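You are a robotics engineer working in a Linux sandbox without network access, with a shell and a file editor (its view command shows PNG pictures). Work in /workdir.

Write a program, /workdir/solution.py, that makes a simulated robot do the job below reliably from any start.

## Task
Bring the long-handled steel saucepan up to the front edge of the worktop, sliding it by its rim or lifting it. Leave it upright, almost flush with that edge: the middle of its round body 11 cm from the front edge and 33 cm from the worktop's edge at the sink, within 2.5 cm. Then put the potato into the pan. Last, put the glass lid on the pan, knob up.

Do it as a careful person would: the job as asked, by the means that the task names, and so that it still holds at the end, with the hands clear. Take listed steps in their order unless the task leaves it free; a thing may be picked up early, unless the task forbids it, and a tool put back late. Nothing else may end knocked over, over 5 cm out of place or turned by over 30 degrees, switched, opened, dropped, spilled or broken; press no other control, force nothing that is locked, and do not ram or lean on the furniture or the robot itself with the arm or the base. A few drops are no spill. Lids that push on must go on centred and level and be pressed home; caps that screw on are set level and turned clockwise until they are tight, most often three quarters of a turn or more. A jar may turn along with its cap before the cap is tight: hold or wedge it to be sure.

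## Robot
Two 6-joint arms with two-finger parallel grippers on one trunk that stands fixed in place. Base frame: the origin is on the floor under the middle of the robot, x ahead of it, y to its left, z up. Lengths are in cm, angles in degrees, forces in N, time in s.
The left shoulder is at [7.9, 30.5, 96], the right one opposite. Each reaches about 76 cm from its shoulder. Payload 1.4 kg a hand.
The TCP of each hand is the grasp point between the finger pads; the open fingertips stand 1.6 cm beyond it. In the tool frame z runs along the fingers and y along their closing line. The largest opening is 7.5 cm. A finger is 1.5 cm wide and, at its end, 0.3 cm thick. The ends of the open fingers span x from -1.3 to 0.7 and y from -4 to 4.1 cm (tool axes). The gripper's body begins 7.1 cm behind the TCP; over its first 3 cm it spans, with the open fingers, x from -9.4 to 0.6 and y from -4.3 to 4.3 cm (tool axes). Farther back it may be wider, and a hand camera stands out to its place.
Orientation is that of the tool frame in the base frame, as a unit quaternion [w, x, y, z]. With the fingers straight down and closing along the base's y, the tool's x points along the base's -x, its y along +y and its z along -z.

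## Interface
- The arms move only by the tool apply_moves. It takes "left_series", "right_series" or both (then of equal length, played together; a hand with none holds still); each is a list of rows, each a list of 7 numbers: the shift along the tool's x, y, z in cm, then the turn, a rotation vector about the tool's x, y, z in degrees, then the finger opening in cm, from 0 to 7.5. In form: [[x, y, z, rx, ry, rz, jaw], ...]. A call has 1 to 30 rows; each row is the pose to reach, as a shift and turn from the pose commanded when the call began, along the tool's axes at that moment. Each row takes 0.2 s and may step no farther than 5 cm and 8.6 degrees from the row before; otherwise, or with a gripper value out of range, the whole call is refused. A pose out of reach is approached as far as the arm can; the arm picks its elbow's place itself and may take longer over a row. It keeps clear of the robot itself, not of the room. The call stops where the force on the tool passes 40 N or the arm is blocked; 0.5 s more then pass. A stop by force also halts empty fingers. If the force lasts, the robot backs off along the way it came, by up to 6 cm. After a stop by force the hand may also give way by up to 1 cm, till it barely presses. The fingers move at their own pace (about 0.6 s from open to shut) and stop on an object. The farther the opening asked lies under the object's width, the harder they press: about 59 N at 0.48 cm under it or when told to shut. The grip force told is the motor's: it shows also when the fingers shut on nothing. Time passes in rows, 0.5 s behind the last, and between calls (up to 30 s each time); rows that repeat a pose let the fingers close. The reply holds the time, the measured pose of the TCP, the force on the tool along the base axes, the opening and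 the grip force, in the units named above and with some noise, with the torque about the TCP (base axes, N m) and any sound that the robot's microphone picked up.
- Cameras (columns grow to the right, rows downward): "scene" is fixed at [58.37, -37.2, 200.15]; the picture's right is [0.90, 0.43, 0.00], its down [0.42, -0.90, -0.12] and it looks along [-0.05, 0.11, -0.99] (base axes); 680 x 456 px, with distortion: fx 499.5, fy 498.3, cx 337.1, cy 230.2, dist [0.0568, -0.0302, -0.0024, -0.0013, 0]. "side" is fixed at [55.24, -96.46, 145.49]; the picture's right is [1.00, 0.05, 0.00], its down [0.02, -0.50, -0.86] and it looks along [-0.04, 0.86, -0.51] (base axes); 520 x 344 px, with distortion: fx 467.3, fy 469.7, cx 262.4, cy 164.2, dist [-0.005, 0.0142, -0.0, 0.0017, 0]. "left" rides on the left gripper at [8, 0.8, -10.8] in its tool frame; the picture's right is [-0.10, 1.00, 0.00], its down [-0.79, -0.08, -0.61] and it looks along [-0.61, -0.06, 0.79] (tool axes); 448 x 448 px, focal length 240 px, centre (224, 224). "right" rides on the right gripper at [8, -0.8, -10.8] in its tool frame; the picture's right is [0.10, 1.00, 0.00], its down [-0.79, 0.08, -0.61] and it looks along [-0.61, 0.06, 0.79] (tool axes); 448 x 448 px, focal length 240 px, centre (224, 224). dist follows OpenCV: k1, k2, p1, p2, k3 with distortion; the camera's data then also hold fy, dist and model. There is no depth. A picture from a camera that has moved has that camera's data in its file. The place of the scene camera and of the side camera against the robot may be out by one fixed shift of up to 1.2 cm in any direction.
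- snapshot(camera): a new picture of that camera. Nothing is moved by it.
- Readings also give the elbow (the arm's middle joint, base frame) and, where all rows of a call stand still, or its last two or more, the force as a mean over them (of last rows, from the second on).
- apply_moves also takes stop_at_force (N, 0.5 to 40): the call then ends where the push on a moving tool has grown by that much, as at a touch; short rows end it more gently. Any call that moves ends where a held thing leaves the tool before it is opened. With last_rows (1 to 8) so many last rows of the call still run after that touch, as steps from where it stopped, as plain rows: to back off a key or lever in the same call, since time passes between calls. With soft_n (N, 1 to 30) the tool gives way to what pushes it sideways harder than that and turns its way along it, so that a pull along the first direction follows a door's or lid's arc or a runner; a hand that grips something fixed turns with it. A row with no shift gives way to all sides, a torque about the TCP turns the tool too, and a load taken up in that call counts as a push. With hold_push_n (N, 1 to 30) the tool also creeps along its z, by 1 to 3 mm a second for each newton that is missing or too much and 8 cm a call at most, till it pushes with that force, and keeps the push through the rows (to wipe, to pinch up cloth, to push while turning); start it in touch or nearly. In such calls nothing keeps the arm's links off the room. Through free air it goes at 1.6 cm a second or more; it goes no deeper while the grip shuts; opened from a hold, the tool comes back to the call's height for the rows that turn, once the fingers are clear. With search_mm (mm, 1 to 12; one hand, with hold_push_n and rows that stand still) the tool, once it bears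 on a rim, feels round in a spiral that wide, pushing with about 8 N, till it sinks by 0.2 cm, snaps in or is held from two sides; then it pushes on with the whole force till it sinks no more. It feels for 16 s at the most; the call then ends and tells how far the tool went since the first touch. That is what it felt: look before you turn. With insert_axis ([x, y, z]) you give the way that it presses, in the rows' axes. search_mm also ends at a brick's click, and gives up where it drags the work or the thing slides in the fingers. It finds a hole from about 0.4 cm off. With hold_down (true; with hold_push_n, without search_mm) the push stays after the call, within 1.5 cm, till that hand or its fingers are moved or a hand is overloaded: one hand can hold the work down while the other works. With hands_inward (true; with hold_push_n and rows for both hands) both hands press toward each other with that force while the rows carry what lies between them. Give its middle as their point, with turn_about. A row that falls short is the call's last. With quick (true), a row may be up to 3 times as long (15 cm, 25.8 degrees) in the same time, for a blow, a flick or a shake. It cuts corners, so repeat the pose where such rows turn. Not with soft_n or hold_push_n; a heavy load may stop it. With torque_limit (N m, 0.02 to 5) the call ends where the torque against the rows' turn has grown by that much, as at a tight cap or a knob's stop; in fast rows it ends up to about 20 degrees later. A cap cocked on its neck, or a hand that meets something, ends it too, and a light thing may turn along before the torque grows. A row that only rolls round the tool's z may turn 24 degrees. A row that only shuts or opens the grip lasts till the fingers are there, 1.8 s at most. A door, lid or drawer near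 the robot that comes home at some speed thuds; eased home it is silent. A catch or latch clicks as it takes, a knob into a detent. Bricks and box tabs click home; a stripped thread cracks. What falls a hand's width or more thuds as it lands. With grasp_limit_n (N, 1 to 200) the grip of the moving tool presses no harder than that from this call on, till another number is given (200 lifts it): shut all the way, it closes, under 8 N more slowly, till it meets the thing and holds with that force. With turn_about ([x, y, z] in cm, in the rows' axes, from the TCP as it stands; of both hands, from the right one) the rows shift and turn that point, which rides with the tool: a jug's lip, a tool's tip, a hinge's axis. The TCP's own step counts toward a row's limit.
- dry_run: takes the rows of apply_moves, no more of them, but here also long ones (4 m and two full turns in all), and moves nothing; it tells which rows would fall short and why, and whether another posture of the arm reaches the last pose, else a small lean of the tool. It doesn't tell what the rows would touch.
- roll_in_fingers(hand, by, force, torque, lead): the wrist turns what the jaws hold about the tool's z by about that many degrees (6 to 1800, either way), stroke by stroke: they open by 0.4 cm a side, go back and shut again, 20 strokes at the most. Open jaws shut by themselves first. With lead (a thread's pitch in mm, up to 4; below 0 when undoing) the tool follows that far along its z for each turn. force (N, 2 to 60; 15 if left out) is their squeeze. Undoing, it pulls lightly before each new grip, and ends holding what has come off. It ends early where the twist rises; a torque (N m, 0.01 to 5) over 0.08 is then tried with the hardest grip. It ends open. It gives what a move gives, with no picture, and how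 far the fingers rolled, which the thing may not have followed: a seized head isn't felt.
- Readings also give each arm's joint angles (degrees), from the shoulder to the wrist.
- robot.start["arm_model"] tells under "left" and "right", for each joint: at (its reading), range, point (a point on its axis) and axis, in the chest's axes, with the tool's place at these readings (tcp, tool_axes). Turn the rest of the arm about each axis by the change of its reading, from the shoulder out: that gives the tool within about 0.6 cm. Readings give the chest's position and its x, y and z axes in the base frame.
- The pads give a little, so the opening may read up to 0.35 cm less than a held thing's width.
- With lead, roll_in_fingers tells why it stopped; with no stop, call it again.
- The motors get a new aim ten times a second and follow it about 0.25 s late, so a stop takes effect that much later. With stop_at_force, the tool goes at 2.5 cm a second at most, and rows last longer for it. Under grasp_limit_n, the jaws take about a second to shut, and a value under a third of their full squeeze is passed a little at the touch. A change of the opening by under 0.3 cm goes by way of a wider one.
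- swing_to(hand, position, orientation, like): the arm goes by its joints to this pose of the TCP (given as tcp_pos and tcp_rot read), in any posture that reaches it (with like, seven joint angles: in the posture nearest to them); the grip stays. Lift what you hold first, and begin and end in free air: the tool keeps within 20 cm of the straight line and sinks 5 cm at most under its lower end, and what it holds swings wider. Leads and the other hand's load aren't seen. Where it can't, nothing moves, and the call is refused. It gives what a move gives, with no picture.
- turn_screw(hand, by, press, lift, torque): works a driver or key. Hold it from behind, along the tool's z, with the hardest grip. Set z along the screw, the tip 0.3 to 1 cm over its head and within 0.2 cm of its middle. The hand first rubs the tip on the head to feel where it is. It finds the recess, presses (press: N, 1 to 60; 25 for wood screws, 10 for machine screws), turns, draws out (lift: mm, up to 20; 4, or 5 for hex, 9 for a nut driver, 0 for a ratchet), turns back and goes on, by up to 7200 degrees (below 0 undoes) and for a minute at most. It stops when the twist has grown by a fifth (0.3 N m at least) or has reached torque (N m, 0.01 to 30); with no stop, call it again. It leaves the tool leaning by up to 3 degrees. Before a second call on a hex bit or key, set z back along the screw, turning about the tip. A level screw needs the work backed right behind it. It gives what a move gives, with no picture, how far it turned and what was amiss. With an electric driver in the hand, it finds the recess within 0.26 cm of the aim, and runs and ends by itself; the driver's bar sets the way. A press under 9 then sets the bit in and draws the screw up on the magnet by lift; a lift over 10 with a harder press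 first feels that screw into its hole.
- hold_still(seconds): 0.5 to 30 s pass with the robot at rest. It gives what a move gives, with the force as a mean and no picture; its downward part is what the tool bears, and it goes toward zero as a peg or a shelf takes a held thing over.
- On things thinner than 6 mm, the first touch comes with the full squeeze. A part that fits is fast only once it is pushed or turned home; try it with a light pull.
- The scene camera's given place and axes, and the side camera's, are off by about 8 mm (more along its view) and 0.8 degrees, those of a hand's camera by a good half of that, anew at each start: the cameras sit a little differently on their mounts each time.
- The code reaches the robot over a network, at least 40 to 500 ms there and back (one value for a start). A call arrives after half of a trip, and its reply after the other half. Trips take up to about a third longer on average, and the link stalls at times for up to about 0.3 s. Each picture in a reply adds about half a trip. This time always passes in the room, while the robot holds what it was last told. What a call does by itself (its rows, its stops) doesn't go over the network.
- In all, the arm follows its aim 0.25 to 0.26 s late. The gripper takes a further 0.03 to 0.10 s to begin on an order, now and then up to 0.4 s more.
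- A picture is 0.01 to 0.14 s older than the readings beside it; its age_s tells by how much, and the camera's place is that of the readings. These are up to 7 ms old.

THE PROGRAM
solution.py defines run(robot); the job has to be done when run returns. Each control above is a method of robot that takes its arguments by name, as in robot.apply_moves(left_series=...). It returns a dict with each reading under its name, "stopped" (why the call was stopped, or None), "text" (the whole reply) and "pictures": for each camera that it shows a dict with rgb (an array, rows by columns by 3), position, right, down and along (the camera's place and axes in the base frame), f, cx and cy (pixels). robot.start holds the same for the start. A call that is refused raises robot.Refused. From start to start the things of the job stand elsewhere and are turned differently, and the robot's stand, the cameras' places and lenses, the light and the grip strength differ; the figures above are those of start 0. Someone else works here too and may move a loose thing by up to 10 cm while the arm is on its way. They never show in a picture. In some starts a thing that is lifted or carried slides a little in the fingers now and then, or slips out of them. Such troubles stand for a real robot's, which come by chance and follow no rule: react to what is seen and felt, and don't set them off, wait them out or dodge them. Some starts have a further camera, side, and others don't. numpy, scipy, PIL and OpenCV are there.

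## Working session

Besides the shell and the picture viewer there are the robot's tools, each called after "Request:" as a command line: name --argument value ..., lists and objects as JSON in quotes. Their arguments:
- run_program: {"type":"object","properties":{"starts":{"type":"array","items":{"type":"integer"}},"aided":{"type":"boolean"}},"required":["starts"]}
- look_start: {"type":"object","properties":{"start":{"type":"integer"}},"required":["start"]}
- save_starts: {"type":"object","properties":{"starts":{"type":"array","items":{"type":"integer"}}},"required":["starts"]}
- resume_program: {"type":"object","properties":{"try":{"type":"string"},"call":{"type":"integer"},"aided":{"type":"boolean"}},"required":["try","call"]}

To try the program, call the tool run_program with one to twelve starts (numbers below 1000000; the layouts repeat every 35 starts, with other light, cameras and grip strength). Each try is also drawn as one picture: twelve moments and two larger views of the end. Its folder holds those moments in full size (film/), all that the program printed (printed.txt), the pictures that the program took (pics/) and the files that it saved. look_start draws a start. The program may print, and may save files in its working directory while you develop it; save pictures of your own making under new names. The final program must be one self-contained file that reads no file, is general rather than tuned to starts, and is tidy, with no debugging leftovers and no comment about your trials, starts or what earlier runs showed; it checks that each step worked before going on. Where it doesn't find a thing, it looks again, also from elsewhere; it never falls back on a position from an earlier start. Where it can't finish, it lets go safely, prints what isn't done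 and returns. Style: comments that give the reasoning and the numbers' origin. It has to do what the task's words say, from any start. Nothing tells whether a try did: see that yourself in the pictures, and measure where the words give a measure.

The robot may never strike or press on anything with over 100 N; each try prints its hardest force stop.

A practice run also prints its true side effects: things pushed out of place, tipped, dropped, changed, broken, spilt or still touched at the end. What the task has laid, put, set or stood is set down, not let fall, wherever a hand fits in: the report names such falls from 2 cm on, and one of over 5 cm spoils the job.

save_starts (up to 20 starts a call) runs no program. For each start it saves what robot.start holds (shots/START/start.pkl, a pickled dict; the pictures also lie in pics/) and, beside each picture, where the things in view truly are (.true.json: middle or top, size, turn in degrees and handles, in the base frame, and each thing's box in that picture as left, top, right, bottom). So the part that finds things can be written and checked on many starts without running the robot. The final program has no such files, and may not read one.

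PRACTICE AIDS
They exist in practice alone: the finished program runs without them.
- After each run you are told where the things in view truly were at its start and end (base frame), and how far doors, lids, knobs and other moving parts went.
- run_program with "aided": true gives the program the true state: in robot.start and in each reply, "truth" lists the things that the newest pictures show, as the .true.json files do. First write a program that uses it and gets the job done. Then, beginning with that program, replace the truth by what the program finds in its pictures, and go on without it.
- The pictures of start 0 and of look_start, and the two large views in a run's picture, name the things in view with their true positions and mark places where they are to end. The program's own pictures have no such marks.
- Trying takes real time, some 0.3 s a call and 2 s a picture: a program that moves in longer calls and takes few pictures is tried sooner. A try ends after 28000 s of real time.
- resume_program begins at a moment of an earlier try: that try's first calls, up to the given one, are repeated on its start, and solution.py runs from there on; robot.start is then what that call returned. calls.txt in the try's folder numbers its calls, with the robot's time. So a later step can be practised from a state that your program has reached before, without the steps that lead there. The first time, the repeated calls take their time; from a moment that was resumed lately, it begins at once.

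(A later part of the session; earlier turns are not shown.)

```bash
cd /workdir; cat dev/meas.py; python3 dev/meas.py <<E
2036 50.4 -20.1 -42 44.1 -14.5 44.2 -14.5
2037 51.0 -8.0 -31 43.8 -3.5 44.1 -3.7
2038 54.8 -0.1 -47 49.7 6.5 49.1 5.9
2039 48.6 -6.2 -60 45.3 1.4 44.4 0.9
2040 44.6 -19.8 -43 37.3 -14.8 38.5 -14.1
2041 54.9 -9.7 -42 49.2 -3.4 48.7 -4.1
2042 49.4 -16.0 -46 43.5 -10.1 43.6 -10.1
2043 48.5 -6.4 -47 42.1 -1.8 43.0 -0.3
2044 47.5 22.0 -26 39.5 25.5 39.9 25.7
2045 48.2 -26.8 -68 45.5 -18.8 45.1 -19.2
2046 49.8 -5.1 -43 43.6 0.7 43.7 0.5
2047 47.8 -11.7 -59 43.5 -4.8 43.5 -4.7
E
```

```text
import pickle,sys,numpy as np
G=pickle.load(open('/workdir/dev/goals.pkl','rb'))
for l in sys.stdin:
    s,px,py,yaw,qx,qy,lx,ly=map(float,l.split()); a=np.radians(yaw); c=np.array([px,py])-8.3*np.array([np.cos(a),np.sin(a)])
    print(int(s),'pan off %.1f  potato from pan axis %.1f  lid off %.1f'%(np.linalg.norm(c-G[int(s)%35][:2]),np.hypot(qx-c[0],qy-c[1]),np.hypot(lx-c[0],ly-c[1])))
2036 pan off 0.5  potato from pan axis 0.1  lid off 0.1
2037 pan off 1.3  potato from pan axis 0.2  lid off 0.2
2038 pan off 1.0  potato from pan axis 0.8  lid off 0.1
2039 pan off 1.1  potato from pan axis 0.9  lid off 0.1
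2040 pan off 1.0  potato from pan axis 1.4  lid off 0.0
2041 pan off 0.9  potato from pan axis 0.9  lid off 0.1
2042 pan off 0.4  potato from pan axis 0.2  lid off 0.1
2043 pan off 1.2  potato from pan axis 1.6  lid off 0.2
2044 pan off 1.2  potato from pan axis 0.6  lid off 0.2
2045 pan off 1.4  potato from pan axis 0.5  lid off 0.1
2046 pan off 0.6  potato from pan axis 0.2  lid off 0.1
2047 pan off 0.6  potato from pan axis 0.2  lid off 0.1
```

View /workdir/runs/037_start2043/film.png

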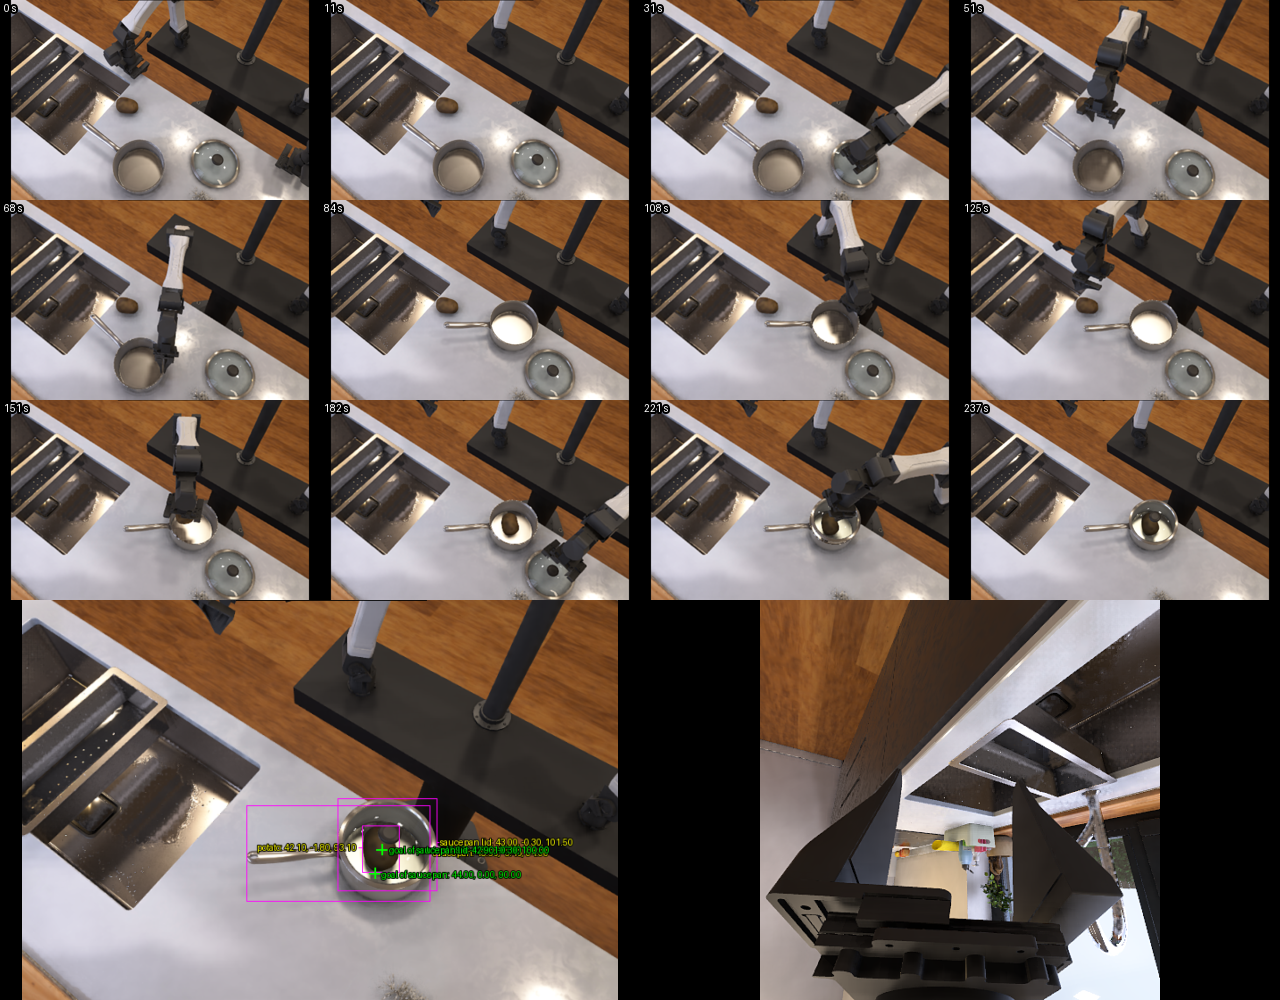

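Request:
run_program --starts '[2048,2049,2050,2051,2052,2053,2054,2055,2056,2057,2058,2059]'

```text
start 2048: the program ran to its end; ended at 192 s after 107 calls; force stops 0; side effects: none; picture: runs/038_start2048/film.png
truly, at the start (base frame, cm): saucepan middle [73.3, -28.8, 94.9], turned -90.0 degrees; long worktop top [52.0, 27.0, 90.0], turned -90.0 degrees; potato middle [51.9, -36.8, 92.6], turned -178.0 degrees; saucepan lid middle [53.9, 4.4, 92.9], turned 4.0 degrees; dishwasher program dial middle [39.5, -10.8, 79.7], turned to 0.0 degrees (shut 0.0, open 240.0); dishwasher power button middle [40.4, -5.0, 79.1], slid to -0.0 (shut 0.0, open 0.2); cutlery drawer middle [58.2, 45.5, 72.7], slid to 0.0 (shut 0.0, open 46.0); bottle brush middle [68.5, 15.0, 93.2], turned -92.0 degrees
truly, at the end (base frame, cm): saucepan middle [56.1, -19.7, 94.9], turned -33.0 degrees; long worktop top [52.0, 27.0, 90.0], turned -90.0 degrees; potato middle [50.1, -15.2, 93.1], turned -156.0 degrees; saucepan lid middle [49.2, -15.2, 101.5], turned 1.0 degrees
truly, parts that move: dishwasher program dial turns from 0 (shut) to 240 (open) degrees: 0 at the start, 0 to 0 on the way, 0 at the end; dishwasher power button slides from 0 (shut) to 2 (open) mm: -0 at the start, -0 to -0 on the way, -0 at the end; cutlery drawer slides from 0 (shut) to 460 (open) mm: 0 at the start, 0 to 0 on the way, 0 at the end
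Looking again: the lid slipped out of the fingers
Done: the pan stands at the front edge, with the potato in it and the lid on.

start 2049: the program ran to its end; ended at 274 s after 149 calls; force stops 0; side effects: none; picture: runs/038_start2049/film.png
truly, at the start (base frame, cm): saucepan middle [67.5, -15.8, 94.9], turned -90.0 degrees; potato middle [51.5, -25.7, 92.6], turned -140.0 degrees; saucepan lid middle [48.7, 22.7, 92.9], turned -94.0 degrees; dishwasher start button middle [35.4, -23.6, 79.1], slid to -0.0 (shut 0.0, open 0.2); bottle brush middle [63.5, 30.0, 93.2], turned -92.0 degrees; cutlery drawer middle [53.2, 60.5, 72.7], slid to 0.0 (shut 0.0, open 46.0); dish brush middle [70.5, 27.0, 92.0], turned -86.0 degrees
truly, at the end (base frame, cm): saucepan middle [50.2, -4.2, 94.9], turned -44.0 degrees; potato middle [44.3, 2.4, 93.1], turned -134.0 degrees; saucepan lid middle [44.3, 1.5, 101.6], turned -131.0 degrees
truly, parts that move: dishwasher start button slides from 0 (shut) to 2 (open) mm: -0 at the start, -0 to -0 on the way, -0 at the end; cutlery drawer slides from 0 (shut) to 460 (open) mm: 0 at the start, 0 to 0 on the way, 0 at the end; dishwasher program dial turns from 0 (shut) to 240 (open) degrees: 0 at the start, 0 to 0 on the way, 0 at the end
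Looking again: the lid is not where it was
Looking again: the lid slipped out of the fingers
Looking again: the lid slipped out of the fingers
Looking again: the lid slipped out of the fingers
Done: the pan stands at the front edge, with the potato in it and the lid on.

start 2050: the program ran to its end; ended at 188 s after 96 calls; force stops 0; side effects: none; picture: runs/038_start2050/film.png
truly, at the start (base frame, cm): saucepan middle [67.9, -18.3, 94.9], turned -90.0 degrees; long worktop top [47.0, 42.0, 90.0], turned -90.0 degrees; potato middle [47.5, -26.3, 92.6], turned 64.0 degrees; saucepan lid middle [48.2, 23.7, 92.9], turned -169.0 degrees; dishwasher start button middle [35.4, -23.6, 79.1], slid to -0.0 (shut 0.0, open 0.2); dishwasher program dial middle [34.5, 4.3, 79.7], turned to 0.0 degrees (shut 0.0, open 240.0); bottle brush middle [63.5, 30.0, 93.2], turned -92.0 degrees; cutlery drawer middle [53.2, 60.5, 72.7], slid to 0.0 (shut 0.0, open 46.0); dish brush middle [70.5, 27.0, 92.0], turned -86.0 degrees
truly, at the end (base frame, cm): saucepan middle [50.1, -5.7, 94.9], turned -44.0 degrees; long worktop top [47.0, 42.0, 90.0], turned -90.0 degrees; potato middle [43.6, -0.1, 93.1], turned 45.0 degrees; saucepan lid middle [44.3, 0.2, 101.6], turned 164.0 degrees
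truly, parts that move: dishwasher start button slides from 0 (shut) to 2 (open) mm: -0 at the start, -0 to -0 on the way, -0 at the end; dishwasher program dial turns from 0 (shut) to 240 (open) degrees: 0 at the start, 0 to 0 on the way, 0 at the end; cutlery drawer slides from 0 (shut) to 460 (open) mm: 0 at the start, 0 to 0 on the way, 0 at the end
Looking again: the pan is not where it was
Done: the pan stands at the front edge, with the potato in it and the lid on.

start 2051: the program ran to its end; ended at 190 s after 118 calls; force stops 0; side effects: none; picture: runs/038_start2051/film.png
truly, at the start (base frame, cm): saucepan middle [68.9, -11.8, 94.9], turned -90.0 degrees; long worktop top [52.0, 47.0, 90.0], turned -90.0 degrees; potato middle [49.4, -22.6, 92.6], turned 178.0 degrees; saucepan lid middle [53.0, 22.7, 92.9], turned 78.0 degrees; dishwasher power button middle [40.4, 15.1, 79.1], slid to -0.0 (shut 0.0, open 0.2); dishwasher program dial middle [39.5, 9.3, 79.7], turned to 0.0 degrees (shut 0.0, open 240.0); bottle brush middle [68.5, 35.0, 93.2], turned -92.0 degrees
truly, at the end (base frame, cm): saucepan middle [53.3, -1.5, 94.9], turned -61.0 degrees; long worktop top [52.0, 47.0, 90.0], turned -90.0 degrees; potato middle [50.0, 6.4, 93.1], turned -137.0 degrees; saucepan lid middle [49.4, 5.7, 101.6], turned 55.0 degrees
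truly, parts that move: dishwasher power button slides from 0 (shut) to 2 (open) mm: -0 at the start, -0 to -0 on the way, -0 at the end; dishwasher program dial turns from 0 (shut) to 240 (open) degrees: 0 at the start, 0 to 0 on the way, 0 at the end
Done: the pan stands at the front edge, with the potato in it and the lid on.

start 2052: the program ran to its end; ended at 179 s after 110 calls; force stops 0; side effects: none; picture: runs/038_start2052/film.png
truly, at the start (base frame, cm): saucepan middle [68.9, -26.6, 94.9], turned -90.0 degrees; long worktop top [47.0, 27.0, 90.0], turned -90.0 degrees; potato middle [52.8, -43.4, 92.6], turned 2.0 degrees; saucepan lid middle [48.5, 3.2, 92.9], turned 81.0 degrees; dishwasher start button middle [35.4, -38.6, 79.1], slid to -0.0 (shut 0.0, open 0.2); dishwasher program dial middle [34.5, -10.8, 79.7], turned to 0.0 degrees (shut 0.0, open 240.0); cutlery drawer middle [53.2, 45.5, 72.7], slid to 0.0 (shut 0.0, open 46.0); bottle brush middle [63.5, 15.0, 93.2], turned -92.0 degrees
truly, at the end (base frame, cm): saucepan middle [50.6, -19.4, 94.9], turned -34.0 degrees; long worktop top [47.0, 27.0, 90.0], turned -90.0 degrees; potato middle [43.1, -15.3, 93.1], turned 26.0 degrees; saucepan lid middle [43.7, -14.6, 101.5], turned 83.0 degrees
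truly, parts that move: dishwasher start button slides from 0 (shut) to 2 (open) mm: -0 at the start, -0 to -0 on the way, -0 at the end; dishwasher program dial turns from 0 (shut) to 240 (open) degrees: 0 at the start, 0 to 0 on the way, 0 at the end; cutlery drawer slides from 0 (shut) to 460 (open) mm: 0 at the start, 0 to 0 on the way, 0 at the end
Done: the pan stands at the front edge, with the potato in it and the lid on.

start 2053: the program ran to its end; ended at 164 s after 92 calls; force stops 0; side effects: none; picture: runs/038_start2053/film.png
truly, at the start (base frame, cm): saucepan middle [68.7, -34.3, 94.9], turned -90.0 degrees; long worktop top [47.0, 22.0, 90.0], turned -90.0 degrees; potato middle [38.7, -46.9, 92.6], turned -125.0 degrees; saucepan lid middle [49.0, 5.4, 92.9], turned -3.0 degrees; dishwasher start button middle [35.4, -43.5, 79.1], slid to -0.0 (shut 0.0, open 0.2); bottle brush middle [63.5, 10.0, 93.2], turned -92.0 degrees; dishwasher program dial middle [34.5, -15.7, 79.7], turned to 0.0 degrees (shut 0.0, open 240.0); cutlery drawer middle [53.2, 40.5, 72.7], slid to 0.0 (shut 0.0, open 46.0); dishwasher power button middle [35.4, -9.9, 79.1], slid to -0.0 (shut 0.0, open 0.2)
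truly, at the end (base frame, cm): saucepan middle [47.9, -27.0, 94.9], turned -61.0 degrees; long worktop top [47.0, 22.0, 90.0], turned -90.0 degrees; potato middle [43.4, -20.0, 93.1], turned 19.0 degrees; saucepan lid middle [43.9, -19.8, 101.5], turned -32.0 degrees
truly, parts that move: dishwasher start button slides from 0 (shut) to 2 (open) mm: -0 at the start, -0 to -0 on the way, -0 at the end; dishwasher program dial turns from 0 (shut) to 240 (open) degrees: 0 at the start, 0 to 0 on the way, 0 at the end; cutlery drawer slides from 0 (shut) to 460 (open) mm: 0 at the start, 0 to 0 on the way, 0 at the end; dishwasher power button slides from 0 (shut) to 2 (open) mm: -0 at the start, -0 to -0 on the way, -0 at the end
Looking again: the lid has been moved
Done: the pan stands at the front edge, with the potato in it and the lid on.

start 2054: the program ran to its end; ended at 138 s after 79 calls; force stops 0; side effects: none; picture: runs/038_start2054/film.png
truly, at the start (base frame, cm): saucepan middle [66.5, -27.1, 94.9], turned -90.0 degrees; long worktop top [42.0, 27.0, 90.0], turned -90.0 degrees; potato middle [47.2, -42.9, 92.6], turned -139.0 degrees; saucepan lid middle [45.0, 8.0, 92.9], turned -90.0 degrees; dishwasher start button middle [30.4, -38.6, 79.1], slid to -0.0 (shut 0.0, open 0.2); bottle brush middle [58.5, 15.0, 93.2], turned -92.0 degrees; cutlery drawer middle [48.2, 45.5, 72.7], slid to 0.0 (shut 0.0, open 46.0); dish brush middle [65.5, 12.0, 92.0], turned -86.0 degrees; dishwasher program dial middle [29.5, -10.8, 79.7], turned to 0.0 degrees (shut 0.0, open 240.0)
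truly, at the end (base frame, cm): saucepan middle [46.3, -18.9, 94.9], turned -33.0 degrees; long worktop top [42.0, 27.0, 90.0], turned -90.0 degrees; potato middle [39.8, -14.2, 93.1], turned -149.0 degrees; saucepan lid middle [39.4, -14.2, 101.6], turned -111.0 degrees
truly, parts that move: dishwasher start button slides from 0 (shut) to 2 (open) mm: -0 at the start, -0 to -0 on the way, -0 at the end; cutlery drawer slides from 0 (shut) to 460 (open) mm: 0 at the start, 0 to 0 on the way, 0 at the end; dishwasher program dial turns from 0 (shut) to 240 (open) degrees: 0 at the start, 0 to 0 on the way, 0 at the end
Done: the pan stands at the front edge, with the potato in it and the lid on.

start 2055: the program ran to its end; ended at 160 s after 88 calls; force stops 0; side effects: none; picture: runs/038_start2055/film.png
truly, at the start (base frame, cm): saucepan middle [62.8, -25.2, 94.9], turned -90.0 degrees; long worktop top [47.0, 27.0, 90.0], turned -90.0 degrees; potato middle [44.8, -44.0, 92.6], turned -179.0 degrees; saucepan lid middle [48.3, 10.0, 92.9], turned 180.0 degrees; dishwasher start button middle [35.4, -38.6, 79.1], slid to -0.0 (shut 0.0, open 0.2); dishwasher program dial middle [34.5, -10.8, 79.7], turned to 0.0 degrees (shut 0.0, open 240.0); cutlery drawer middle [53.2, 45.5, 72.7], slid to 0.0 (shut 0.0, open 46.0); bottle brush middle [63.5, 15.0, 93.2], turned -92.0 degrees
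truly, at the end (base frame, cm): saucepan middle [50.6, -20.3, 94.9], turned -45.0 degrees; long worktop top [47.0, 27.0, 90.0], turned -90.0 degrees; potato middle [44.6, -14.4, 93.1], turned -155.0 degrees; saucepan lid middle [44.7, -14.5, 101.5], turned 153.0 degrees
truly, parts that move: dishwasher start button slides from 0 (shut) to 2 (open) mm: -0 at the start, -0 to -0 on the way, -0 at the end; dishwasher program dial turns from 0 (shut) to 240 (open) degrees: 0 at the start, 0 to 0 on the way, 0 at the end; cutlery drawer slides from 0 (shut) to 460 (open) mm: 0 at the start, 0 to 0 on the way, 0 at the end
Done: the pan stands at the front edge, with the potato in it and the lid on.

start 2056: the program ran to its end; ended at 192 s after 111 calls; force stops 0; side effects: none; picture: runs/038_start2056/film.png
truly, at the start (base frame, cm): saucepan middle [70.7, -34.4, 94.9], turned -90.0 degrees; long worktop top [47.0, 27.0, 90.0], turned -90.0 degrees; potato middle [52.6, -43.9, 92.6], turned -116.0 degrees; saucepan lid middle [50.0, 8.0, 92.9], turned -90.0 degrees; dishwasher start button middle [35.4, -38.6, 79.1], slid to -0.0 (shut 0.0, open 0.2); cutlery drawer middle [53.2, 45.5, 72.7], slid to 0.0 (shut 0.0, open 46.0); bottle brush middle [63.5, 15.0, 93.2], turned -92.0 degrees
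truly, at the end (base frame, cm): saucepan middle [49.8, -20.5, 94.9], turned -46.0 degrees; long worktop top [47.0, 27.0, 90.0], turned -90.0 degrees; potato middle [44.4, -15.4, 93.1], turned 23.0 degrees; saucepan lid middle [44.1, -14.6, 101.6], turned -117.0 degrees
truly, parts that move: dishwasher start button slides from 0 (shut) to 2 (open) mm: -0 at the start, -0 to -0 on the way, -0 at the end; cutlery drawer slides from 0 (shut) to 460 (open) mm: 0 at the start, 0 to 0 on the way, 0 at the end; dishwasher program dial turns from 0 (shut) to 240 (open) degrees: 0 at the start, 0 to 0 on the way, 0 at the end
Looking again: the lid is not where it was
Done: the pan stands at the front edge, with the potato in it and the lid on.

start 2057: the program ran to its end; ended at 165 s after 86 calls; force stops 0; side effects: none; picture: runs/038_start2057/film.png
truly, at the start (base frame, cm): saucepan middle [64.7, 5.1, 94.9], turned -90.0 degrees; long worktop top [42.0, 57.0, 90.0], turned -90.0 degrees; potato middle [41.0, -14.7, 92.6], turned -14.0 degrees; saucepan lid middle [44.0, 44.0, 92.9], turned 5.0 degrees; colander tray middle [55.5, -55.5, 85.2], turned -90.0 degrees; dishwasher power button middle [30.4, 25.0, 79.1], slid to -0.0 (shut 0.0, open 0.2); dishwasher program dial middle [29.5, 19.3, 79.7], turned to 0.0 degrees (shut 0.0, open 240.0); bottle brush middle [58.5, 45.0, 93.2], turned -92.0 degrees; waste cover middle [62.2, -54.2, 67.6], turned -90.0 degrees; dish brush middle [65.5, 42.0, 92.0], turned -86.0 degrees
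truly, at the end (base frame, cm): saucepan middle [44.5, 8.7, 94.9], turned -47.0 degrees; long worktop top [42.0, 57.0, 90.0], turned -90.0 degrees; potato middle [40.2, 14.5, 93.1], turned -17.0 degrees; saucepan lid middle [38.9, 14.8, 101.5], turned -43.0 degrees; colander tray middle [55.5, -55.5, 85.2], turned -90.0 degrees; bottle brush middle [58.5, 45.0, 93.2], turned -92.0 degrees
truly, parts that move: dishwasher power button slides from 0 (shut) to 2 (open) mm: -0 at the start, -0 to -0 on the way, -0 at the end; dishwasher program dial turns from 0 (shut) to 240 (open) degrees: 0 at the start, 0 to 0 on the way, 0 at the end
Done: the pan stands at the front edge, with the potato in it and the lid on.

start 2058: the program ran to its end; ended at 216 s after 130 calls; force stops 0; side effects: none; picture: runs/038_start2058/film.png
truly, at the start (base frame, cm): saucepan middle [60.2, -8.8, 94.9], turned -90.0 degrees; long worktop top [47.0, 42.0, 90.0], turned -90.0 degrees; potato middle [40.3, -23.5, 92.6], turned 32.0 degrees; saucepan lid middle [47.8, 22.4, 92.9], turned 175.0 degrees; dishwasher start button middle [35.4, -23.6, 79.1], slid to -0.0 (shut 0.0, open 0.2); dishwasher program dial middle [34.5, 4.3, 79.7], turned to 0.0 degrees (shut 0.0, open 240.0); bottle brush middle [63.5, 30.0, 93.2], turned -92.0 degrees; cutlery drawer middle [53.2, 60.5, 72.7], slid to 0.0 (shut 0.0, open 46.0); dish brush middle [70.5, 27.0, 92.0], turned -86.0 degrees
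truly, at the end (base frame, cm): saucepan middle [48.9, -7.4, 94.9], turned -59.0 degrees; long worktop top [47.0, 42.0, 90.0], turned -90.0 degrees; potato middle [44.8, -0.3, 93.1], turned 43.0 degrees; saucepan lid middle [44.7, -0.3, 101.6], turned 148.0 degrees
truly, parts that move: dishwasher start button slides from 0 (shut) to 2 (open) mm: -0 at the start, -0 to -0 on the way, -0 at the end; dishwasher program dial turns from 0 (shut) to 240 (open) degrees: 0 at the start, 0 to 0 on the way, 0 at the end; cutlery drawer slides from 0 (shut) to 460 (open) mm: 0 at the start, 0 to 0 on the way, 0 at the end; dishwasher power button slides from 0 (shut) to 2 (open) mm: -0 at the start, -0 to -0 on the way, -0 at the end
Looking again: the pan has been moved
Done: the pan stands at the front edge, with the potato in it and the lid on.

start 2059: the program ran to its end; ended at 192 s after 94 calls; force stops 0; side effects: none; picture: runs/038_start2059/film.png
truly, at the start (base frame, cm): saucepan middle [65.9, -14.4, 94.9], turned -90.0 degrees; long worktop top [47.0, 42.0, 90.0], turned -90.0 degrees; potato middle [49.3, -24.7, 92.6], turned -84.0 degrees; saucepan lid middle [50.0, 23.0, 92.9], turned -90.0 degrees; dishwasher start button middle [35.4, -23.6, 79.1], slid to -0.0 (shut 0.0, open 0.2); bottle brush middle [63.5, 30.0, 93.2], turned -92.0 degrees; cutlery drawer middle [53.2, 60.5, 72.7], slid to 0.0 (shut 0.0, open 46.0); dish brush middle [70.5, 27.0, 92.0], turned -86.0 degrees
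truly, at the end (base frame, cm): saucepan middle [49.1, -6.3, 94.9], turned -46.0 degrees; long worktop top [47.0, 42.0, 90.0], turned -90.0 degrees; potato middle [43.5, -0.5, 93.1], turned 46.0 degrees; saucepan lid middle [43.3, -0.3, 101.5], turned -121.0 degrees
truly, parts that move: dishwasher start button slides from 0 (shut) to 2 (open) mm: -0 at the start, -0 to -0 on the way, -0 at the end; cutlery drawer slides from 0 (shut) to 460 (open) mm: 0 at the start, 0 to 0 on the way, 0 at the end; dishwasher program dial turns from 0 (shut) to 240 (open) degrees: 0 at the start, 0 to 0 on the way, 0 at the end
Done: the pan stands at the front edge, with the potato in it and the lid on.
```

Request:
run_program --starts '[2060,2061,2062,2063,2064,2065,2066,2067,2068,2069,2070,2071]'

```text
start 2060: the program ran to its end; ended at 231 s after 138 calls; force stops 0; side effects: none; picture: runs/039_start2060/film.png
truly, at the start (base frame, cm): saucepan middle [70.7, -26.0, 94.9], turned -90.0 degrees; long worktop top [47.0, 32.0, 90.0], turned -90.0 degrees; potato middle [43.2, -34.1, 92.6], turned 88.0 degrees; saucepan lid middle [48.8, 11.9, 92.9], turned -6.0 degrees; dishwasher start button middle [35.4, -33.5, 79.1], slid to -0.0 (shut 0.0, open 0.2); cutlery drawer middle [53.2, 50.5, 72.7], slid to 0.0 (shut 0.0, open 46.0); dishwasher program dial middle [34.5, -5.7, 79.7], turned to 0.0 degrees (shut 0.0, open 240.0); bottle brush middle [63.5, 20.0, 93.2], turned -92.0 degrees
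truly, at the end (base frame, cm): saucepan middle [50.1, -15.7, 94.9], turned -45.0 degrees; long worktop top [47.0, 32.0, 90.0], turned -90.0 degrees; potato middle [44.5, -9.2, 93.1], turned -142.0 degrees; saucepan lid middle [44.2, -9.8, 101.5], turned -32.0 degrees
truly, parts that move: dishwasher start button slides from 0 (shut) to 2 (open) mm: -0 at the start, -0 to -0 on the way, -0 at the end; cutlery drawer slides from 0 (shut) to 460 (open) mm: 0 at the start, 0 to 0 on the way, 0 at the end; dishwasher program dial turns from 0 (shut) to 240 (open) degrees: 0 at the start, 0 to 0 on the way, 0 at the end; dishwasher power button slides from 0 (shut) to 2 (open) mm: -0 at the start, -0 to -0 on the way, -0 at the end
Looking again: the pan has been moved
Done: the pan stands at the front edge, with the potato in it and the lid on.

start 2061: the program ran to its end; ended at 142 s after 77 calls; force stops 0; side effects: none; picture: runs/039_start2061/film.png
truly, at the start (base frame, cm): saucepan middle [62.2, -7.7, 94.9], turned -90.0 degrees; long worktop top [42.0, 47.0, 90.0], turned -90.0 degrees; potato middle [35.3, -24.6, 92.6], turned 149.0 degrees; saucepan lid middle [43.4, 29.5, 92.9], turned -179.0 degrees; colander tray middle [55.5, -65.5, 85.2], turned -90.0 degrees; bottle brush middle [58.5, 35.0, 93.2], turned -92.0 degrees; waste cover middle [62.2, -64.2, 67.6], turned -90.0 degrees; dishwasher power button middle [30.4, 15.0, 79.1], slid to -0.0 (shut 0.0, open 0.2); dishwasher program dial middle [29.5, 9.3, 79.7], turned to 0.0 degrees (shut 0.0, open 240.0); cutlery drawer middle [48.2, 65.5, 72.7], slid to 0.0 (shut 0.0, open 46.0)
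truly, at the end (base frame, cm): saucepan middle [43.0, -2.0, 94.9], turned -61.0 degrees; long worktop top [42.0, 47.0, 90.0], turned -90.0 degrees; potato middle [38.1, 5.0, 93.1], turned -131.0 degrees; saucepan lid middle [39.0, 5.2, 101.5], turned 142.0 degrees; bottle brush middle [58.5, 35.0, 93.2], turned -92.0 degrees; colander tray middle [55.5, -65.5, 85.2], turned -90.0 degrees
truly, parts that move: dishwasher power button slides from 0 (shut) to 2 (open) mm: -0 at the start, -0 to -0 on the way, -0 at the end; dishwasher program dial turns from 0 (shut) to 240 (open) degrees: 0 at the start, 0 to 0 on the way, 0 at the end; cutlery drawer slides from 0 (shut) to 460 (open) mm: 0 at the start, 0 to 0 on the way, 0 at the end; tap spout turns from 0 (shut) to 50 (open) degrees: 0 at the start, 0 to 0 on the way, 0 at the end
Done: the pan stands at the front edge, with the potato in it and the lid on.

start 2062: the program ran to its end; ended at 204 s after 116 calls; force stops 0; side effects: none; picture: runs/039_start2062/film.png
truly, at the start (base frame, cm): saucepan middle [64.7, -30.7, 94.9], turned -90.0 degrees; long worktop top [52.0, 32.0, 90.0], turned -90.0 degrees; potato middle [46.0, -34.3, 92.6], turned 37.0 degrees; saucepan lid middle [53.7, 5.1, 92.9], turned 87.0 degrees; dishwasher start button middle [40.4, -33.5, 79.1], slid to -0.0 (shut 0.0, open 0.2); dishwasher program dial middle [39.5, -5.7, 79.7], turned to 0.0 degrees (shut 0.0, open 240.0); cutlery drawer middle [58.2, 50.5, 72.7], slid to 0.0 (shut 0.0, open 46.0); bottle brush middle [68.5, 20.0, 93.2], turned -92.0 degrees
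truly, at the end (base frame, cm): saucepan middle [54.3, -17.1, 94.9], turned -57.0 degrees; long worktop top [52.0, 32.0, 90.0], turned -90.0 degrees; potato middle [50.1, -10.2, 93.1], turned 28.0 degrees; saucepan lid middle [49.9, -10.2, 101.6], turned 73.0 degrees
truly, parts that move: dishwasher start button slides from 0 (shut) to 2 (open) mm: -0 at the start, -0 to -0 on the way, -0 at the end; dishwasher program dial turns from 0 (shut) to 240 (open) degrees: 0 at the start, 0 to 0 on the way, 0 at the end; cutlery drawer slides from 0 (shut) to 460 (open) mm: 0 at the start, 0 to 0 on the way, 0 at the end
Done: the pan stands at the front edge, with the potato in it and the lid on.

start 2063: the program ran to its end; ended at 163 s after 95 calls; force stops 0; side effects: none; picture: runs/039_start2063/film.png
truly, at the start (base frame, cm): saucepan middle [68.7, -21.2, 94.9], turned -90.0 degrees; potato middle [49.5, -33.0, 92.6], turned -17.0 degrees; saucepan lid middle [54.1, 15.2, 92.9], turned -90.0 degrees; dishwasher start button middle [40.4, -28.5, 79.1], slid to -0.0 (shut 0.0, open 0.2); dishwasher power button middle [40.4, 5.1, 79.1], slid to -0.0 (shut 0.0, open 0.2); dishwasher program dial middle [39.5, -0.7, 79.7], turned to 0.0 degrees (shut 0.0, open 240.0); bottle brush middle [68.5, 25.0, 93.2], turned -92.0 degrees; cutlery drawer middle [58.2, 55.5, 72.7], slid to 0.0 (shut 0.0, open 46.0)
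truly, at the end (base frame, cm): saucepan middle [54.1, -10.6, 94.9], turned -44.0 degrees; potato middle [48.3, -4.9, 93.1], turned 42.0 degrees; saucepan lid middle [48.2, -4.8, 101.5], turned -113.0 degrees
truly, parts that move: dishwasher start button slides from 0 (shut) to 2 (open) mm: -0 at the start, -0 to -0 on the way, -0 at the end; dishwasher power button slides from 0 (shut) to 2 (open) mm: -0 at the start, -0 to -0 on the way, -0 at the end; dishwasher program dial turns from 0 (shut) to 240 (open) degrees: 0 at the start, 0 to 0 on the way, 0 at the end; cutlery drawer slides from 0 (shut) to 460 (open) mm: 0 at the start, 0 to 0 on the way, 0 at the end
Done: the pan stands at the front edge, with the potato in it and the lid on.

start 2064: the program ran to its end; ended at 156 s after 87 calls; force stops 0; side effects: none; picture: runs/039_start2064/film.png
truly, at the start (base frame, cm): saucepan middle [68.3, -20.5, 94.9], turned -90.0 degrees; long worktop top [47.0, 42.0, 90.0], turned -90.0 degrees; potato middle [44.8, -28.3, 92.6], turned 27.0 degrees; saucepan lid middle [48.2, 15.9, 92.9], turned -94.0 degrees; dishwasher start button middle [35.4, -23.6, 79.1], slid to -0.0 (shut 0.0, open 0.2); bottle brush middle [63.5, 30.0, 93.2], turned -92.0 degrees; cutlery drawer middle [53.2, 60.5, 72.7], slid to 0.0 (shut 0.0, open 46.0); dish brush middle [70.5, 27.0, 92.0], turned -86.0 degrees
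truly, at the end (base frame, cm): saucepan middle [49.6, -5.0, 94.9], turned -43.0 degrees; long worktop top [47.0, 42.0, 90.0], turned -90.0 degrees; potato middle [43.6, 0.9, 93.1], turned 41.0 degrees; saucepan lid middle [43.4, 0.7, 101.5], turned -119.0 degrees
truly, parts that move: dishwasher start button slides from 0 (shut) to 2 (open) mm: -0 at the start, -0 to -0 on the way, -0 at the end; cutlery drawer slides from 0 (shut) to 460 (open) mm: 0 at the start, 0 to 0 on the way, 0 at the end; dishwasher program dial turns from 0 (shut) to 240 (open) degrees: 0 at the start, 0 to 0 on the way, 0 at the end
Looking again: the lid is not where it was
Done: the pan stands at the front edge, with the potato in it and the lid on.

start 2065: the program ran to its end; ended at 238 s after 132 calls; force stops 0; side effects: none; picture: runs/039_start2065/film.png
truly, at the start (base frame, cm): saucepan middle [72.0, -34.1, 94.9], turned -90.0 degrees; long worktop top [47.0, 22.0, 90.0], turned -90.0 degrees; potato middle [45.2, -45.6, 92.6], turned -173.0 degrees; saucepan lid middle [50.0, 3.0, 92.9], turned -90.0 degrees; dishwasher start button middle [35.4, -43.5, 79.1], slid to -0.0 (shut 0.0, open 0.2); dishwasher program dial middle [34.5, -15.7, 79.7], turned to 0.0 degrees (shut 0.0, open 240.0); cutlery drawer middle [53.2, 40.5, 72.7], slid to 0.0 (shut 0.0, open 46.0); bottle brush middle [63.5, 10.0, 93.2], turned -92.0 degrees
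truly, at the end (base frame, cm): saucepan middle [51.4, -25.9, 94.9], turned -41.0 degrees; long worktop top [47.0, 22.0, 90.0], turned -90.0 degrees; potato middle [45.7, -20.7, 93.1], turned -168.0 degrees; saucepan lid middle [45.1, -20.5, 101.5], turned -119.0 degrees
truly, parts that move: dishwasher start button slides from 0 (shut) to 2 (open) mm: -0 at the start, -0 to -0 on the way, -0 at the end; dishwasher program dial turns from 0 (shut) to 240 (open) degrees: 0 at the start, 0 to 0 on the way, 0 at the end; cutlery drawer slides from 0 (shut) to 460 (open) mm: 0 at the start, 0 to 0 on the way, 0 at the end
Looking again: the pan has been moved
Done: the pan stands at the front edge, with the potato in it and the lid on.

start 2066: the program ran to its end; ended at 167 s after 86 calls; force stops 0; side effects: none; picture: runs/039_start2066/film.png
truly, at the start (base frame, cm): saucepan middle [65.5, -24.2, 94.9], turned -90.0 degrees; long worktop top [47.0, 32.0, 90.0], turned -90.0 degrees; potato middle [49.9, -34.0, 92.6], turned 178.0 degrees; saucepan lid middle [50.0, 13.0, 92.9], turned -90.0 degrees; dishwasher start button middle [35.4, -33.5, 79.1], slid to -0.0 (shut 0.0, open 0.2); cutlery drawer middle [53.2, 50.5, 72.7], slid to 0.0 (shut 0.0, open 46.0); bottle brush middle [63.5, 20.0, 93.2], turned -92.0 degrees
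truly, at the end (base frame, cm): saucepan middle [51.3, -13.4, 94.9], turned -28.0 degrees; long worktop top [47.0, 32.0, 90.0], turned -90.0 degrees; potato middle [44.3, -10.0, 93.1], turned -146.0 degrees; saucepan lid middle [44.1, -9.6, 101.5], turned -113.0 degrees
truly, parts that move: dishwasher start button slides from 0 (shut) to 2 (open) mm: -0 at the start, -0 to -0 on the way, -0 at the end; cutlery drawer slides from 0 (shut) to 460 (open) mm: 0 at the start, 0 to 0 on the way, 0 at the end; dishwasher program dial turns from 0 (shut) to 240 (open) degrees: 0 at the start, 0 to 0 on the way, 0 at the end
Done: the pan stands at the front edge, with the potato in it and the lid on.

start 2067: the program ran to its end; ended at 154 s after 85 calls; force stops 0; side effects: none; picture: runs/039_start2067/film.png
truly, at the start (base frame, cm): saucepan middle [64.9, -2.2, 94.9], turned -90.0 degrees; long worktop top [42.0, 57.0, 90.0], turned -90.0 degrees; potato middle [42.6, -9.5, 92.6], turned -14.0 degrees; saucepan lid middle [43.5, 34.5, 92.9], turned -96.0 degrees; colander tray middle [55.5, -55.5, 85.2], turned -90.0 degrees; dishwasher power button middle [30.4, 25.0, 79.1], slid to -0.0 (shut 0.0, open 0.2); dishwasher program dial middle [29.5, 19.3, 79.7], turned to 0.0 degrees (shut 0.0, open 240.0); bottle brush middle [58.5, 45.0, 93.2], turned -92.0 degrees; waste cover middle [62.2, -54.2, 67.6], turned -90.0 degrees; dish brush middle [65.5, 42.0, 92.0], turned -86.0 degrees
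truly, at the end (base frame, cm): saucepan middle [45.7, 8.4, 94.9], turned -44.0 degrees; long worktop top [42.0, 57.0, 90.0], turned -90.0 degrees; potato middle [39.9, 14.1, 93.1], turned -22.0 degrees; saucepan lid middle [39.6, 14.3, 101.5], turned -122.0 degrees; bottle brush middle [58.5, 45.0, 93.2], turned -92.0 degrees; colander tray middle [55.5, -55.5, 85.2], turned -90.0 degrees
truly, parts that move: dishwasher power button slides from 0 (shut) to 2 (open) mm: -0 at the start, -0 to -0 on the way, -0 at the end; dishwasher program dial turns from 0 (shut) to 240 (open) degrees: 0 at the start, 0 to 0 on the way, 0 at the end; tap spout turns from 0 (shut) to 50 (open) degrees: 0 at the start, 0 to 0 on the way, 0 at the end
Done: the pan stands at the front edge, with the potato in it and the lid on.

start 2068: the program ran to its end; ended at 145 s after 92 calls; force stops 0; side effects: none; picture: runs/039_start2068/film.png
truly, at the start (base frame, cm): saucepan middle [71.5, -26.6, 94.9], turned -90.0 degrees; long worktop top [52.0, 32.0, 90.0], turned -90.0 degrees; potato middle [47.0, -38.9, 92.6], turned 122.0 degrees; saucepan lid middle [53.7, 21.6, 92.9], turned -86.0 degrees; dishwasher start button middle [40.4, -33.5, 79.1], slid to -0.0 (shut 0.0, open 0.2); dishwasher program dial middle [39.5, -5.7, 79.7], turned to 0.0 degrees (shut 0.0, open 240.0); dishwasher power button middle [40.4, 0.0, 79.1], slid to -0.0 (shut 0.0, open 0.2); cutlery drawer middle [58.2, 50.5, 72.7], slid to 0.0 (shut 0.0, open 46.0); bottle brush middle [68.5, 20.0, 93.2], turned -92.0 degrees
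truly, at the end (base frame, cm): saucepan middle [52.9, -17.4, 94.9], turned -61.0 degrees; long worktop top [52.0, 32.0, 90.0], turned -90.0 degrees; potato middle [48.3, -10.4, 93.1], turned -152.0 degrees; saucepan lid middle [49.0, -10.1, 101.6], turned -118.0 degrees
truly, parts that move: dishwasher start button slides from 0 (shut) to 2 (open) mm: -0 at the start, -0 to -0 on the way, -0 at the end; dishwasher program dial turns from 0 (shut) to 240 (open) degrees: 0 at the start, 0 to 0 on the way, 0 at the end; dishwasher power button slides from 0 (shut) to 2 (open) mm: -0 at the start, -0 to -0 on the way, -0 at the end; cutlery drawer slides from 0 (shut) to 460 (open) mm: 0 at the start, 0 to 0 on the way, 0 at the end
Done: the pan stands at the front edge, with the potato in it and the lid on.

start 2069: the program ran to its end; ended at 180 s after 86 calls; force stops 0; side effects: none; picture: runs/039_start2069/film.png
truly, at the start (base frame, cm): saucepan middle [67.5, -11.0, 94.9], turned -90.0 degrees; long worktop top [47.0, 42.0, 90.0], turned -90.0 degrees; potato middle [51.5, -27.4, 92.6], turned 60.0 degrees; saucepan lid middle [50.0, 23.0, 92.9], turned -90.0 degrees; dishwasher start button middle [35.4, -23.6, 79.1], slid to -0.0 (shut 0.0, open 0.2); bottle brush middle [63.5, 30.0, 93.2], turned -92.0 degrees; cutlery drawer middle [53.2, 60.5, 72.7], slid to 0.0 (shut 0.0, open 46.0); dish brush middle [70.5, 27.0, 92.0], turned -86.0 degrees
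truly, at the end (base frame, cm): saucepan middle [50.9, -5.7, 94.9], turned -35.0 degrees; long worktop top [47.0, 42.0, 90.0], turned -90.0 degrees; potato middle [44.1, -1.2, 93.1], turned 42.0 degrees; saucepan lid middle [44.1, -0.9, 101.5], turned -122.0 degrees
truly, parts that move: dishwasher start button slides from 0 (shut) to 2 (open) mm: -0 at the start, -0 to -0 on the way, -0 at the end; cutlery drawer slides from 0 (shut) to 460 (open) mm: 0 at the start, 0 to 0 on the way, 0 at the end; dishwasher program dial turns from 0 (shut) to 240 (open) degrees: 0 at the start, 0 to 0 on the way, 0 at the end
Done: the pan stands at the front edge, with the potato in it and the lid on.

start 2070: the program ran to its end; ended at 153 s after 75 calls; force stops 0; side effects: none; picture: runs/039_start2070/film.png
truly, at the start (base frame, cm): saucepan middle [68.1, -18.5, 94.9], turned -90.0 degrees; potato middle [40.5, -27.1, 92.6], turned -18.0 degrees; saucepan lid middle [48.3, 28.2, 92.9], turned -100.0 degrees; dishwasher start button middle [35.4, -23.6, 79.1], slid to -0.0 (shut 0.0, open 0.2); dishwasher power button middle [35.4, 10.0, 79.1], slid to -0.0 (shut 0.0, open 0.2); dishwasher program dial middle [34.5, 4.3, 79.7], turned to 0.0 degrees (shut 0.0, open 240.0); bottle brush middle [63.5, 30.0, 93.2], turned -92.0 degrees; cutlery drawer middle [53.2, 60.5, 72.7], slid to 0.0 (shut 0.0, open 46.0); dish brush middle [70.5, 27.0, 92.0], turned -86.0 degrees
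truly, at the end (base frame, cm): saucepan middle [48.4, -5.8, 94.9], turned -55.0 degrees; long worktop top [47.0, 42.0, 90.0], turned -90.0 degrees; potato middle [43.7, 0.9, 93.1], turned 45.0 degrees; saucepan lid middle [43.7, 1.0, 101.5], turned -132.0 degrees
truly, parts that move: dishwasher start button slides from 0 (shut) to 2 (open) mm: -0 at the start, -0 to -0 on the way, -0 at the end; dishwasher power button slides from 0 (shut) to 2 (open) mm: -0 at the start, -0 to -0 on the way, -0 at the end; dishwasher program dial turns from 0 (shut) to 240 (open) degrees: 0 at the start, 0 to 0 on the way, 0 at the end; cutlery drawer slides from 0 (shut) to 460 (open) mm: 0 at the start, 0 to 0 on the way, 0 at the end
Done: the pan stands at the front edge, with the potato in it and the lid on.

start 2071: the program ran to its end; ended at 133 s after 81 calls; force stops 0; side effects: none; picture: runs/039_start2071/film.png
truly, at the start (base frame, cm): saucepan middle [70.1, -25.8, 94.9], turned -90.0 degrees; long worktop top [47.0, 27.0, 90.0], turned -90.0 degrees; potato middle [45.1, -39.8, 92.6], turned 168.0 degrees; saucepan lid middle [50.0, 8.0, 92.9], turned -90.0 degrees; dishwasher start button middle [35.4, -38.6, 79.1], slid to -0.0 (shut 0.0, open 0.2); cutlery drawer middle [53.2, 45.5, 72.7], slid to 0.0 (shut 0.0, open 46.0); bottle brush middle [63.5, 15.0, 93.2], turned -92.0 degrees
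truly, at the end (base frame, cm): saucepan middle [49.2, -21.4, 94.9], turned -46.0 degrees; long worktop top [47.0, 27.0, 90.0], turned -90.0 degrees; potato middle [43.5, -15.7, 93.1], turned -157.0 degrees; saucepan lid middle [43.5, -15.4, 101.5], turned -112.0 degrees
truly, parts that move: dishwasher start button slides from 0 (shut) to 2 (open) mm: -0 at the start, -0 to -0 on the way, -0 at the end; cutlery drawer slides from 0 (shut) to 460 (open) mm: 0 at the start, 0 to 0 on the way, 0 at the end; dishwasher program dial turns from 0 (shut) to 240 (open) degrees: 0 at the start, 0 to 0 on the way, 0 at the end
Done: the pan stands at the front edge, with the potato in it and the lid on.
```

```bash
cd /workdir; python3 dev/meas.py <<E
2048 56.1 -19.7 -33 50.1 -15.2 49.2 -15.2
2049 50.2 -4.2 -44 44.3 2.4 44.3 1.5
2050 50.1 -5.7 -44 43.6 -0.1 44.3 0.2
2051 53.3 -1.5 -61 50.0 6.4 49.4 5.7
2052 50.6 -19.4 -34 43.1 -15.3 43.7 -14.6
2053 47.9 -27.0 -61 43.4 -20.0 43.9 -19.8
2054 46.3 -18.9 -33 39.8 -14.2 39.4 -14.2
2055 50.6 -20.3 -45 44.6 -14.4 44.7 -14.5
2056 49.8 -20.5 -46 44.4 -15.4 44.1 -14.6
2057 44.5 8.7 -47 40.2 14.5 38.9 14.8
2058 48.9 -7.4 -59 44.8 -0.3 44.7 -0.3
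2059 49.1 -6.3 -46 43.5 -0.5 43.3 -0.3
2060 50.1 -15.7 -45 44.5 -9.2 44.2 -9.8
2061 43.0 -2.0 -61 38.1 5.0 39.0 5.2
2062 54.3 -17.1 -57 50.1 -10.2 49.9 -10.2
2063 54.1 -10.6 -44 48.3 -4.9 48.2 -4.8
2064 49.6 -5.0 -43 43.6 0.9 43.4 0.7
2065 51.4 -25.9 -41 45.7 -20.7 45.1 -20.5
2066 51.3 -13.4 -28 44.3 -10.0 44.1 -9.6
2067 45.7 8.4 -44 39.9 14.1 39.6 14.3
2068 52.9 -17.4 -61 48.3 -10.4 49.0 -10.1
2069 50.9 -5.7 -35 44.1 -1.2 44.1 -0.9
2070 48.4 -5.8 -55 43.7 0.9 43.7 1.0
2071 49.2 -21.4 -46 43.5 -15.7 43.5 -15.4
E
ls runs/038_start2049 runs/038_start2049/pics; cat runs/038_start2049/calls.txt | cut -c1-200 | sed -n 50,150p
```

```text
2048 pan off 0.2  potato from pan axis 1.0  lid off 0.1
2049 pan off 1.6  potato from pan axis 0.8  lid off 0.1
2050 pan off 0.1  potato from pan axis 0.6  lid off 0.2
2051 pan off 0.8  potato from pan axis 1.0  lid off 0.1
2052 pan off 0.4  potato from pan axis 0.8  lid off 0.2
2053 pan off 0.3  potato from pan axis 0.5  lid off 0.1
2054 pan off 0.7  potato from pan axis 0.5  lid off 0.2
2055 pan off 0.9  potato from pan axis 0.1  lid off 0.1
2056 pan off 0.5  potato from pan axis 0.9  lid off 0.1
2057 pan off 0.3  potato from pan axis 1.4  lid off 0.1
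2058 pan off 0.7  potato from pan axis 0.2  lid off 0.1
2059 pan off 0.7  potato from pan axis 0.2  lid off 0.0
2060 pan off 0.3  potato from pan axis 0.7  lid off 0.0
2061 pan off 0.3  potato from pan axis 0.9  lid off 0.1
2062 pan off 0.8  potato from pan axis 0.3  lid off 0.1
2063 pan off 0.9  potato from pan axis 0.2  lid off 0.1
2064 pan off 0.8  potato from pan axis 0.2  lid off 0.1
2065 pan off 1.2  potato from pan axis 0.6  lid off 0.1
2066 pan off 0.5  potato from pan axis 0.6  lid off 0.2
2067 pan off 1.1  potato from pan axis 0.2  lid off 0.2
2068 pan off 0.2  potato from pan axis 0.6  lid off 0.1
2069 pan off 0.9  potato from pan axis 0.3  lid off 0.0
2070 pan off 1.1  potato from pan axis 0.1  lid off 0.1
2071 pan off 0.7  potato from pan axis 0.3  lid off 0.1
runs/038_start2049:
calls.txt
film
film.png
pics
printed.txt
solution.py

runs/038_start2049/pics:
000_left.json
000_left.png
000_right.json
000_right.png
000_scene.json
000_scene.png
000_side.json
000_side.png
009_scene.json
009_scene.png
013_right.json
013_right.png
019_right.json
019_right.png
034_scene.json
034_scene.png
038_right.json
038_right.png
043_right.json
043_right.png
047_right.json
047_right.png
055_right.json
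055_right.png
068_scene.json
068_scene.png
073_left.json
073_left.png
078_left.json
078_left.png
083_scene.json
083_scene.png
086_left.json
086_left.png
090_left.json
090_left.png
092_left.json
092_left.png
095_left.json
095_left.png
103_scene.json
103_scene.png
106_left.json
106_left.png
110_left.json
110_left.png
112_left.json
112_left.png
114_left.json
114_left.png
123_scene.json
123_scene.png
126_left.json
126_left.png
130_left.json
130_left.png
132_left.json
132_left.png
134_left.json
134_left.png
142_scene.json
142_scene.png
145_left.json
145_left.png
150_left.json
150_left.png
152_left.json
152_left.png
154_left.json
154_left.png
163_left.json
163_left.png
166_left.json
166_left.png
175_left.json
175_left.png
179_scene.json
179_scene.png
50 94.0 s apply_moves
51 95.2 s apply_moves
52 99.9 s apply_moves
53 100.2 s snapshot
54 105.3 s apply_moves
55 106.5 s apply_moves
56 107.5 s apply_moves
57 107.7 s snapshot
58 111.3 s apply_moves
59 112.2 s apply_moves
60 113.2 s apply_moves
61 113.5 s snapshot
62 116.8 s apply_moves
63 118.1 s apply_moves
64 121.7 s apply_moves
65 122.0 s snapshot
66 126.4 s apply_moves
67 127.6 s apply_moves
68 127.9 s snapshot
69 131.4 s apply_moves
70 132.6 s apply_moves
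71 132.8 s snapshot
72 136.1 s apply_moves
73 136.4 s snapshot
74 139.2 s apply_moves
75 139.4 s snapshot
76 143.5 s apply_moves
77 144.9 s apply_moves
78 146.1 s apply_moves
79 148.3 s apply_moves
80 149.8 s apply_moves
81 153.1 s apply_moves
82 153.4 s snapshot
83 158.3 s apply_moves
84 159.5 s apply_moves
85 159.8 s snapshot
86 163.3 s apply_moves
87 164.3 s apply_moves
88 164.6 s snapshot
89 167.6 s apply_moves
90 167.9 s snapshot
91 170.5 s apply_moves
92 170.8 s snapshot
93 173.9 s apply_moves
94 175.1 s apply_moves
95 176.3 s apply_moves
96 178.6 s apply_moves
97 180.2 s apply_moves
98 183.4 s apply_moves
99 183.6 s snapshot
100 188.6 s apply_moves
101 189.7 s apply_moves
102 190.0 s snapshot
103 193.6 s apply_moves
104 194.5 s apply_moves
105 194.8 s snapshot
106 198.2 s apply_moves
107 198.5 s snapshot
108 201.1 s apply_moves
109 201.4 s snapshot
110 204.7 s apply_moves
111 206.1 s apply_moves
112 207.2 s apply_moves
113 209.5 s apply_moves
114 211.2 s apply_moves
115 214.6 s apply_moves
116 214.9 s snapshot
117 219.7 s apply_moves
118 220.8 s apply_moves
119 221.1 s snapshot
120 224.5 s apply_moves
121 225.5 s apply_moves
122 226.5 s apply_moves
123 226.7 s snapshot
124 230.1 s apply_moves
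125 230.4 s snapshot
126 233.4 s apply_moves
127 233.6 s snapshot
128 236.3 s apply_moves
129 238.1 s apply_moves
130 239.5 s apply_moves
131 240.7 s apply_moves
132 242.8 s apply_moves
133 246.6 s apply_moves
134 247.6 s apply_moves
135 247.9 s snapshot
136 253.3 s apply_moves
137 253.6 s snapshot
138 256.5 s apply_moves
139 257.5 s apply_moves
140 258.9 s apply_moves
141 260.1 s apply_moves
142 261.2 s apply_moves
143 263.0 s apply_moves
144 265.0 s apply_moves
145 266.2 s apply_moves
146 266.4 s snapshot
147 269.1 s apply_moves
148 273.5 s apply_moves
149 273.8 s snapshot
```

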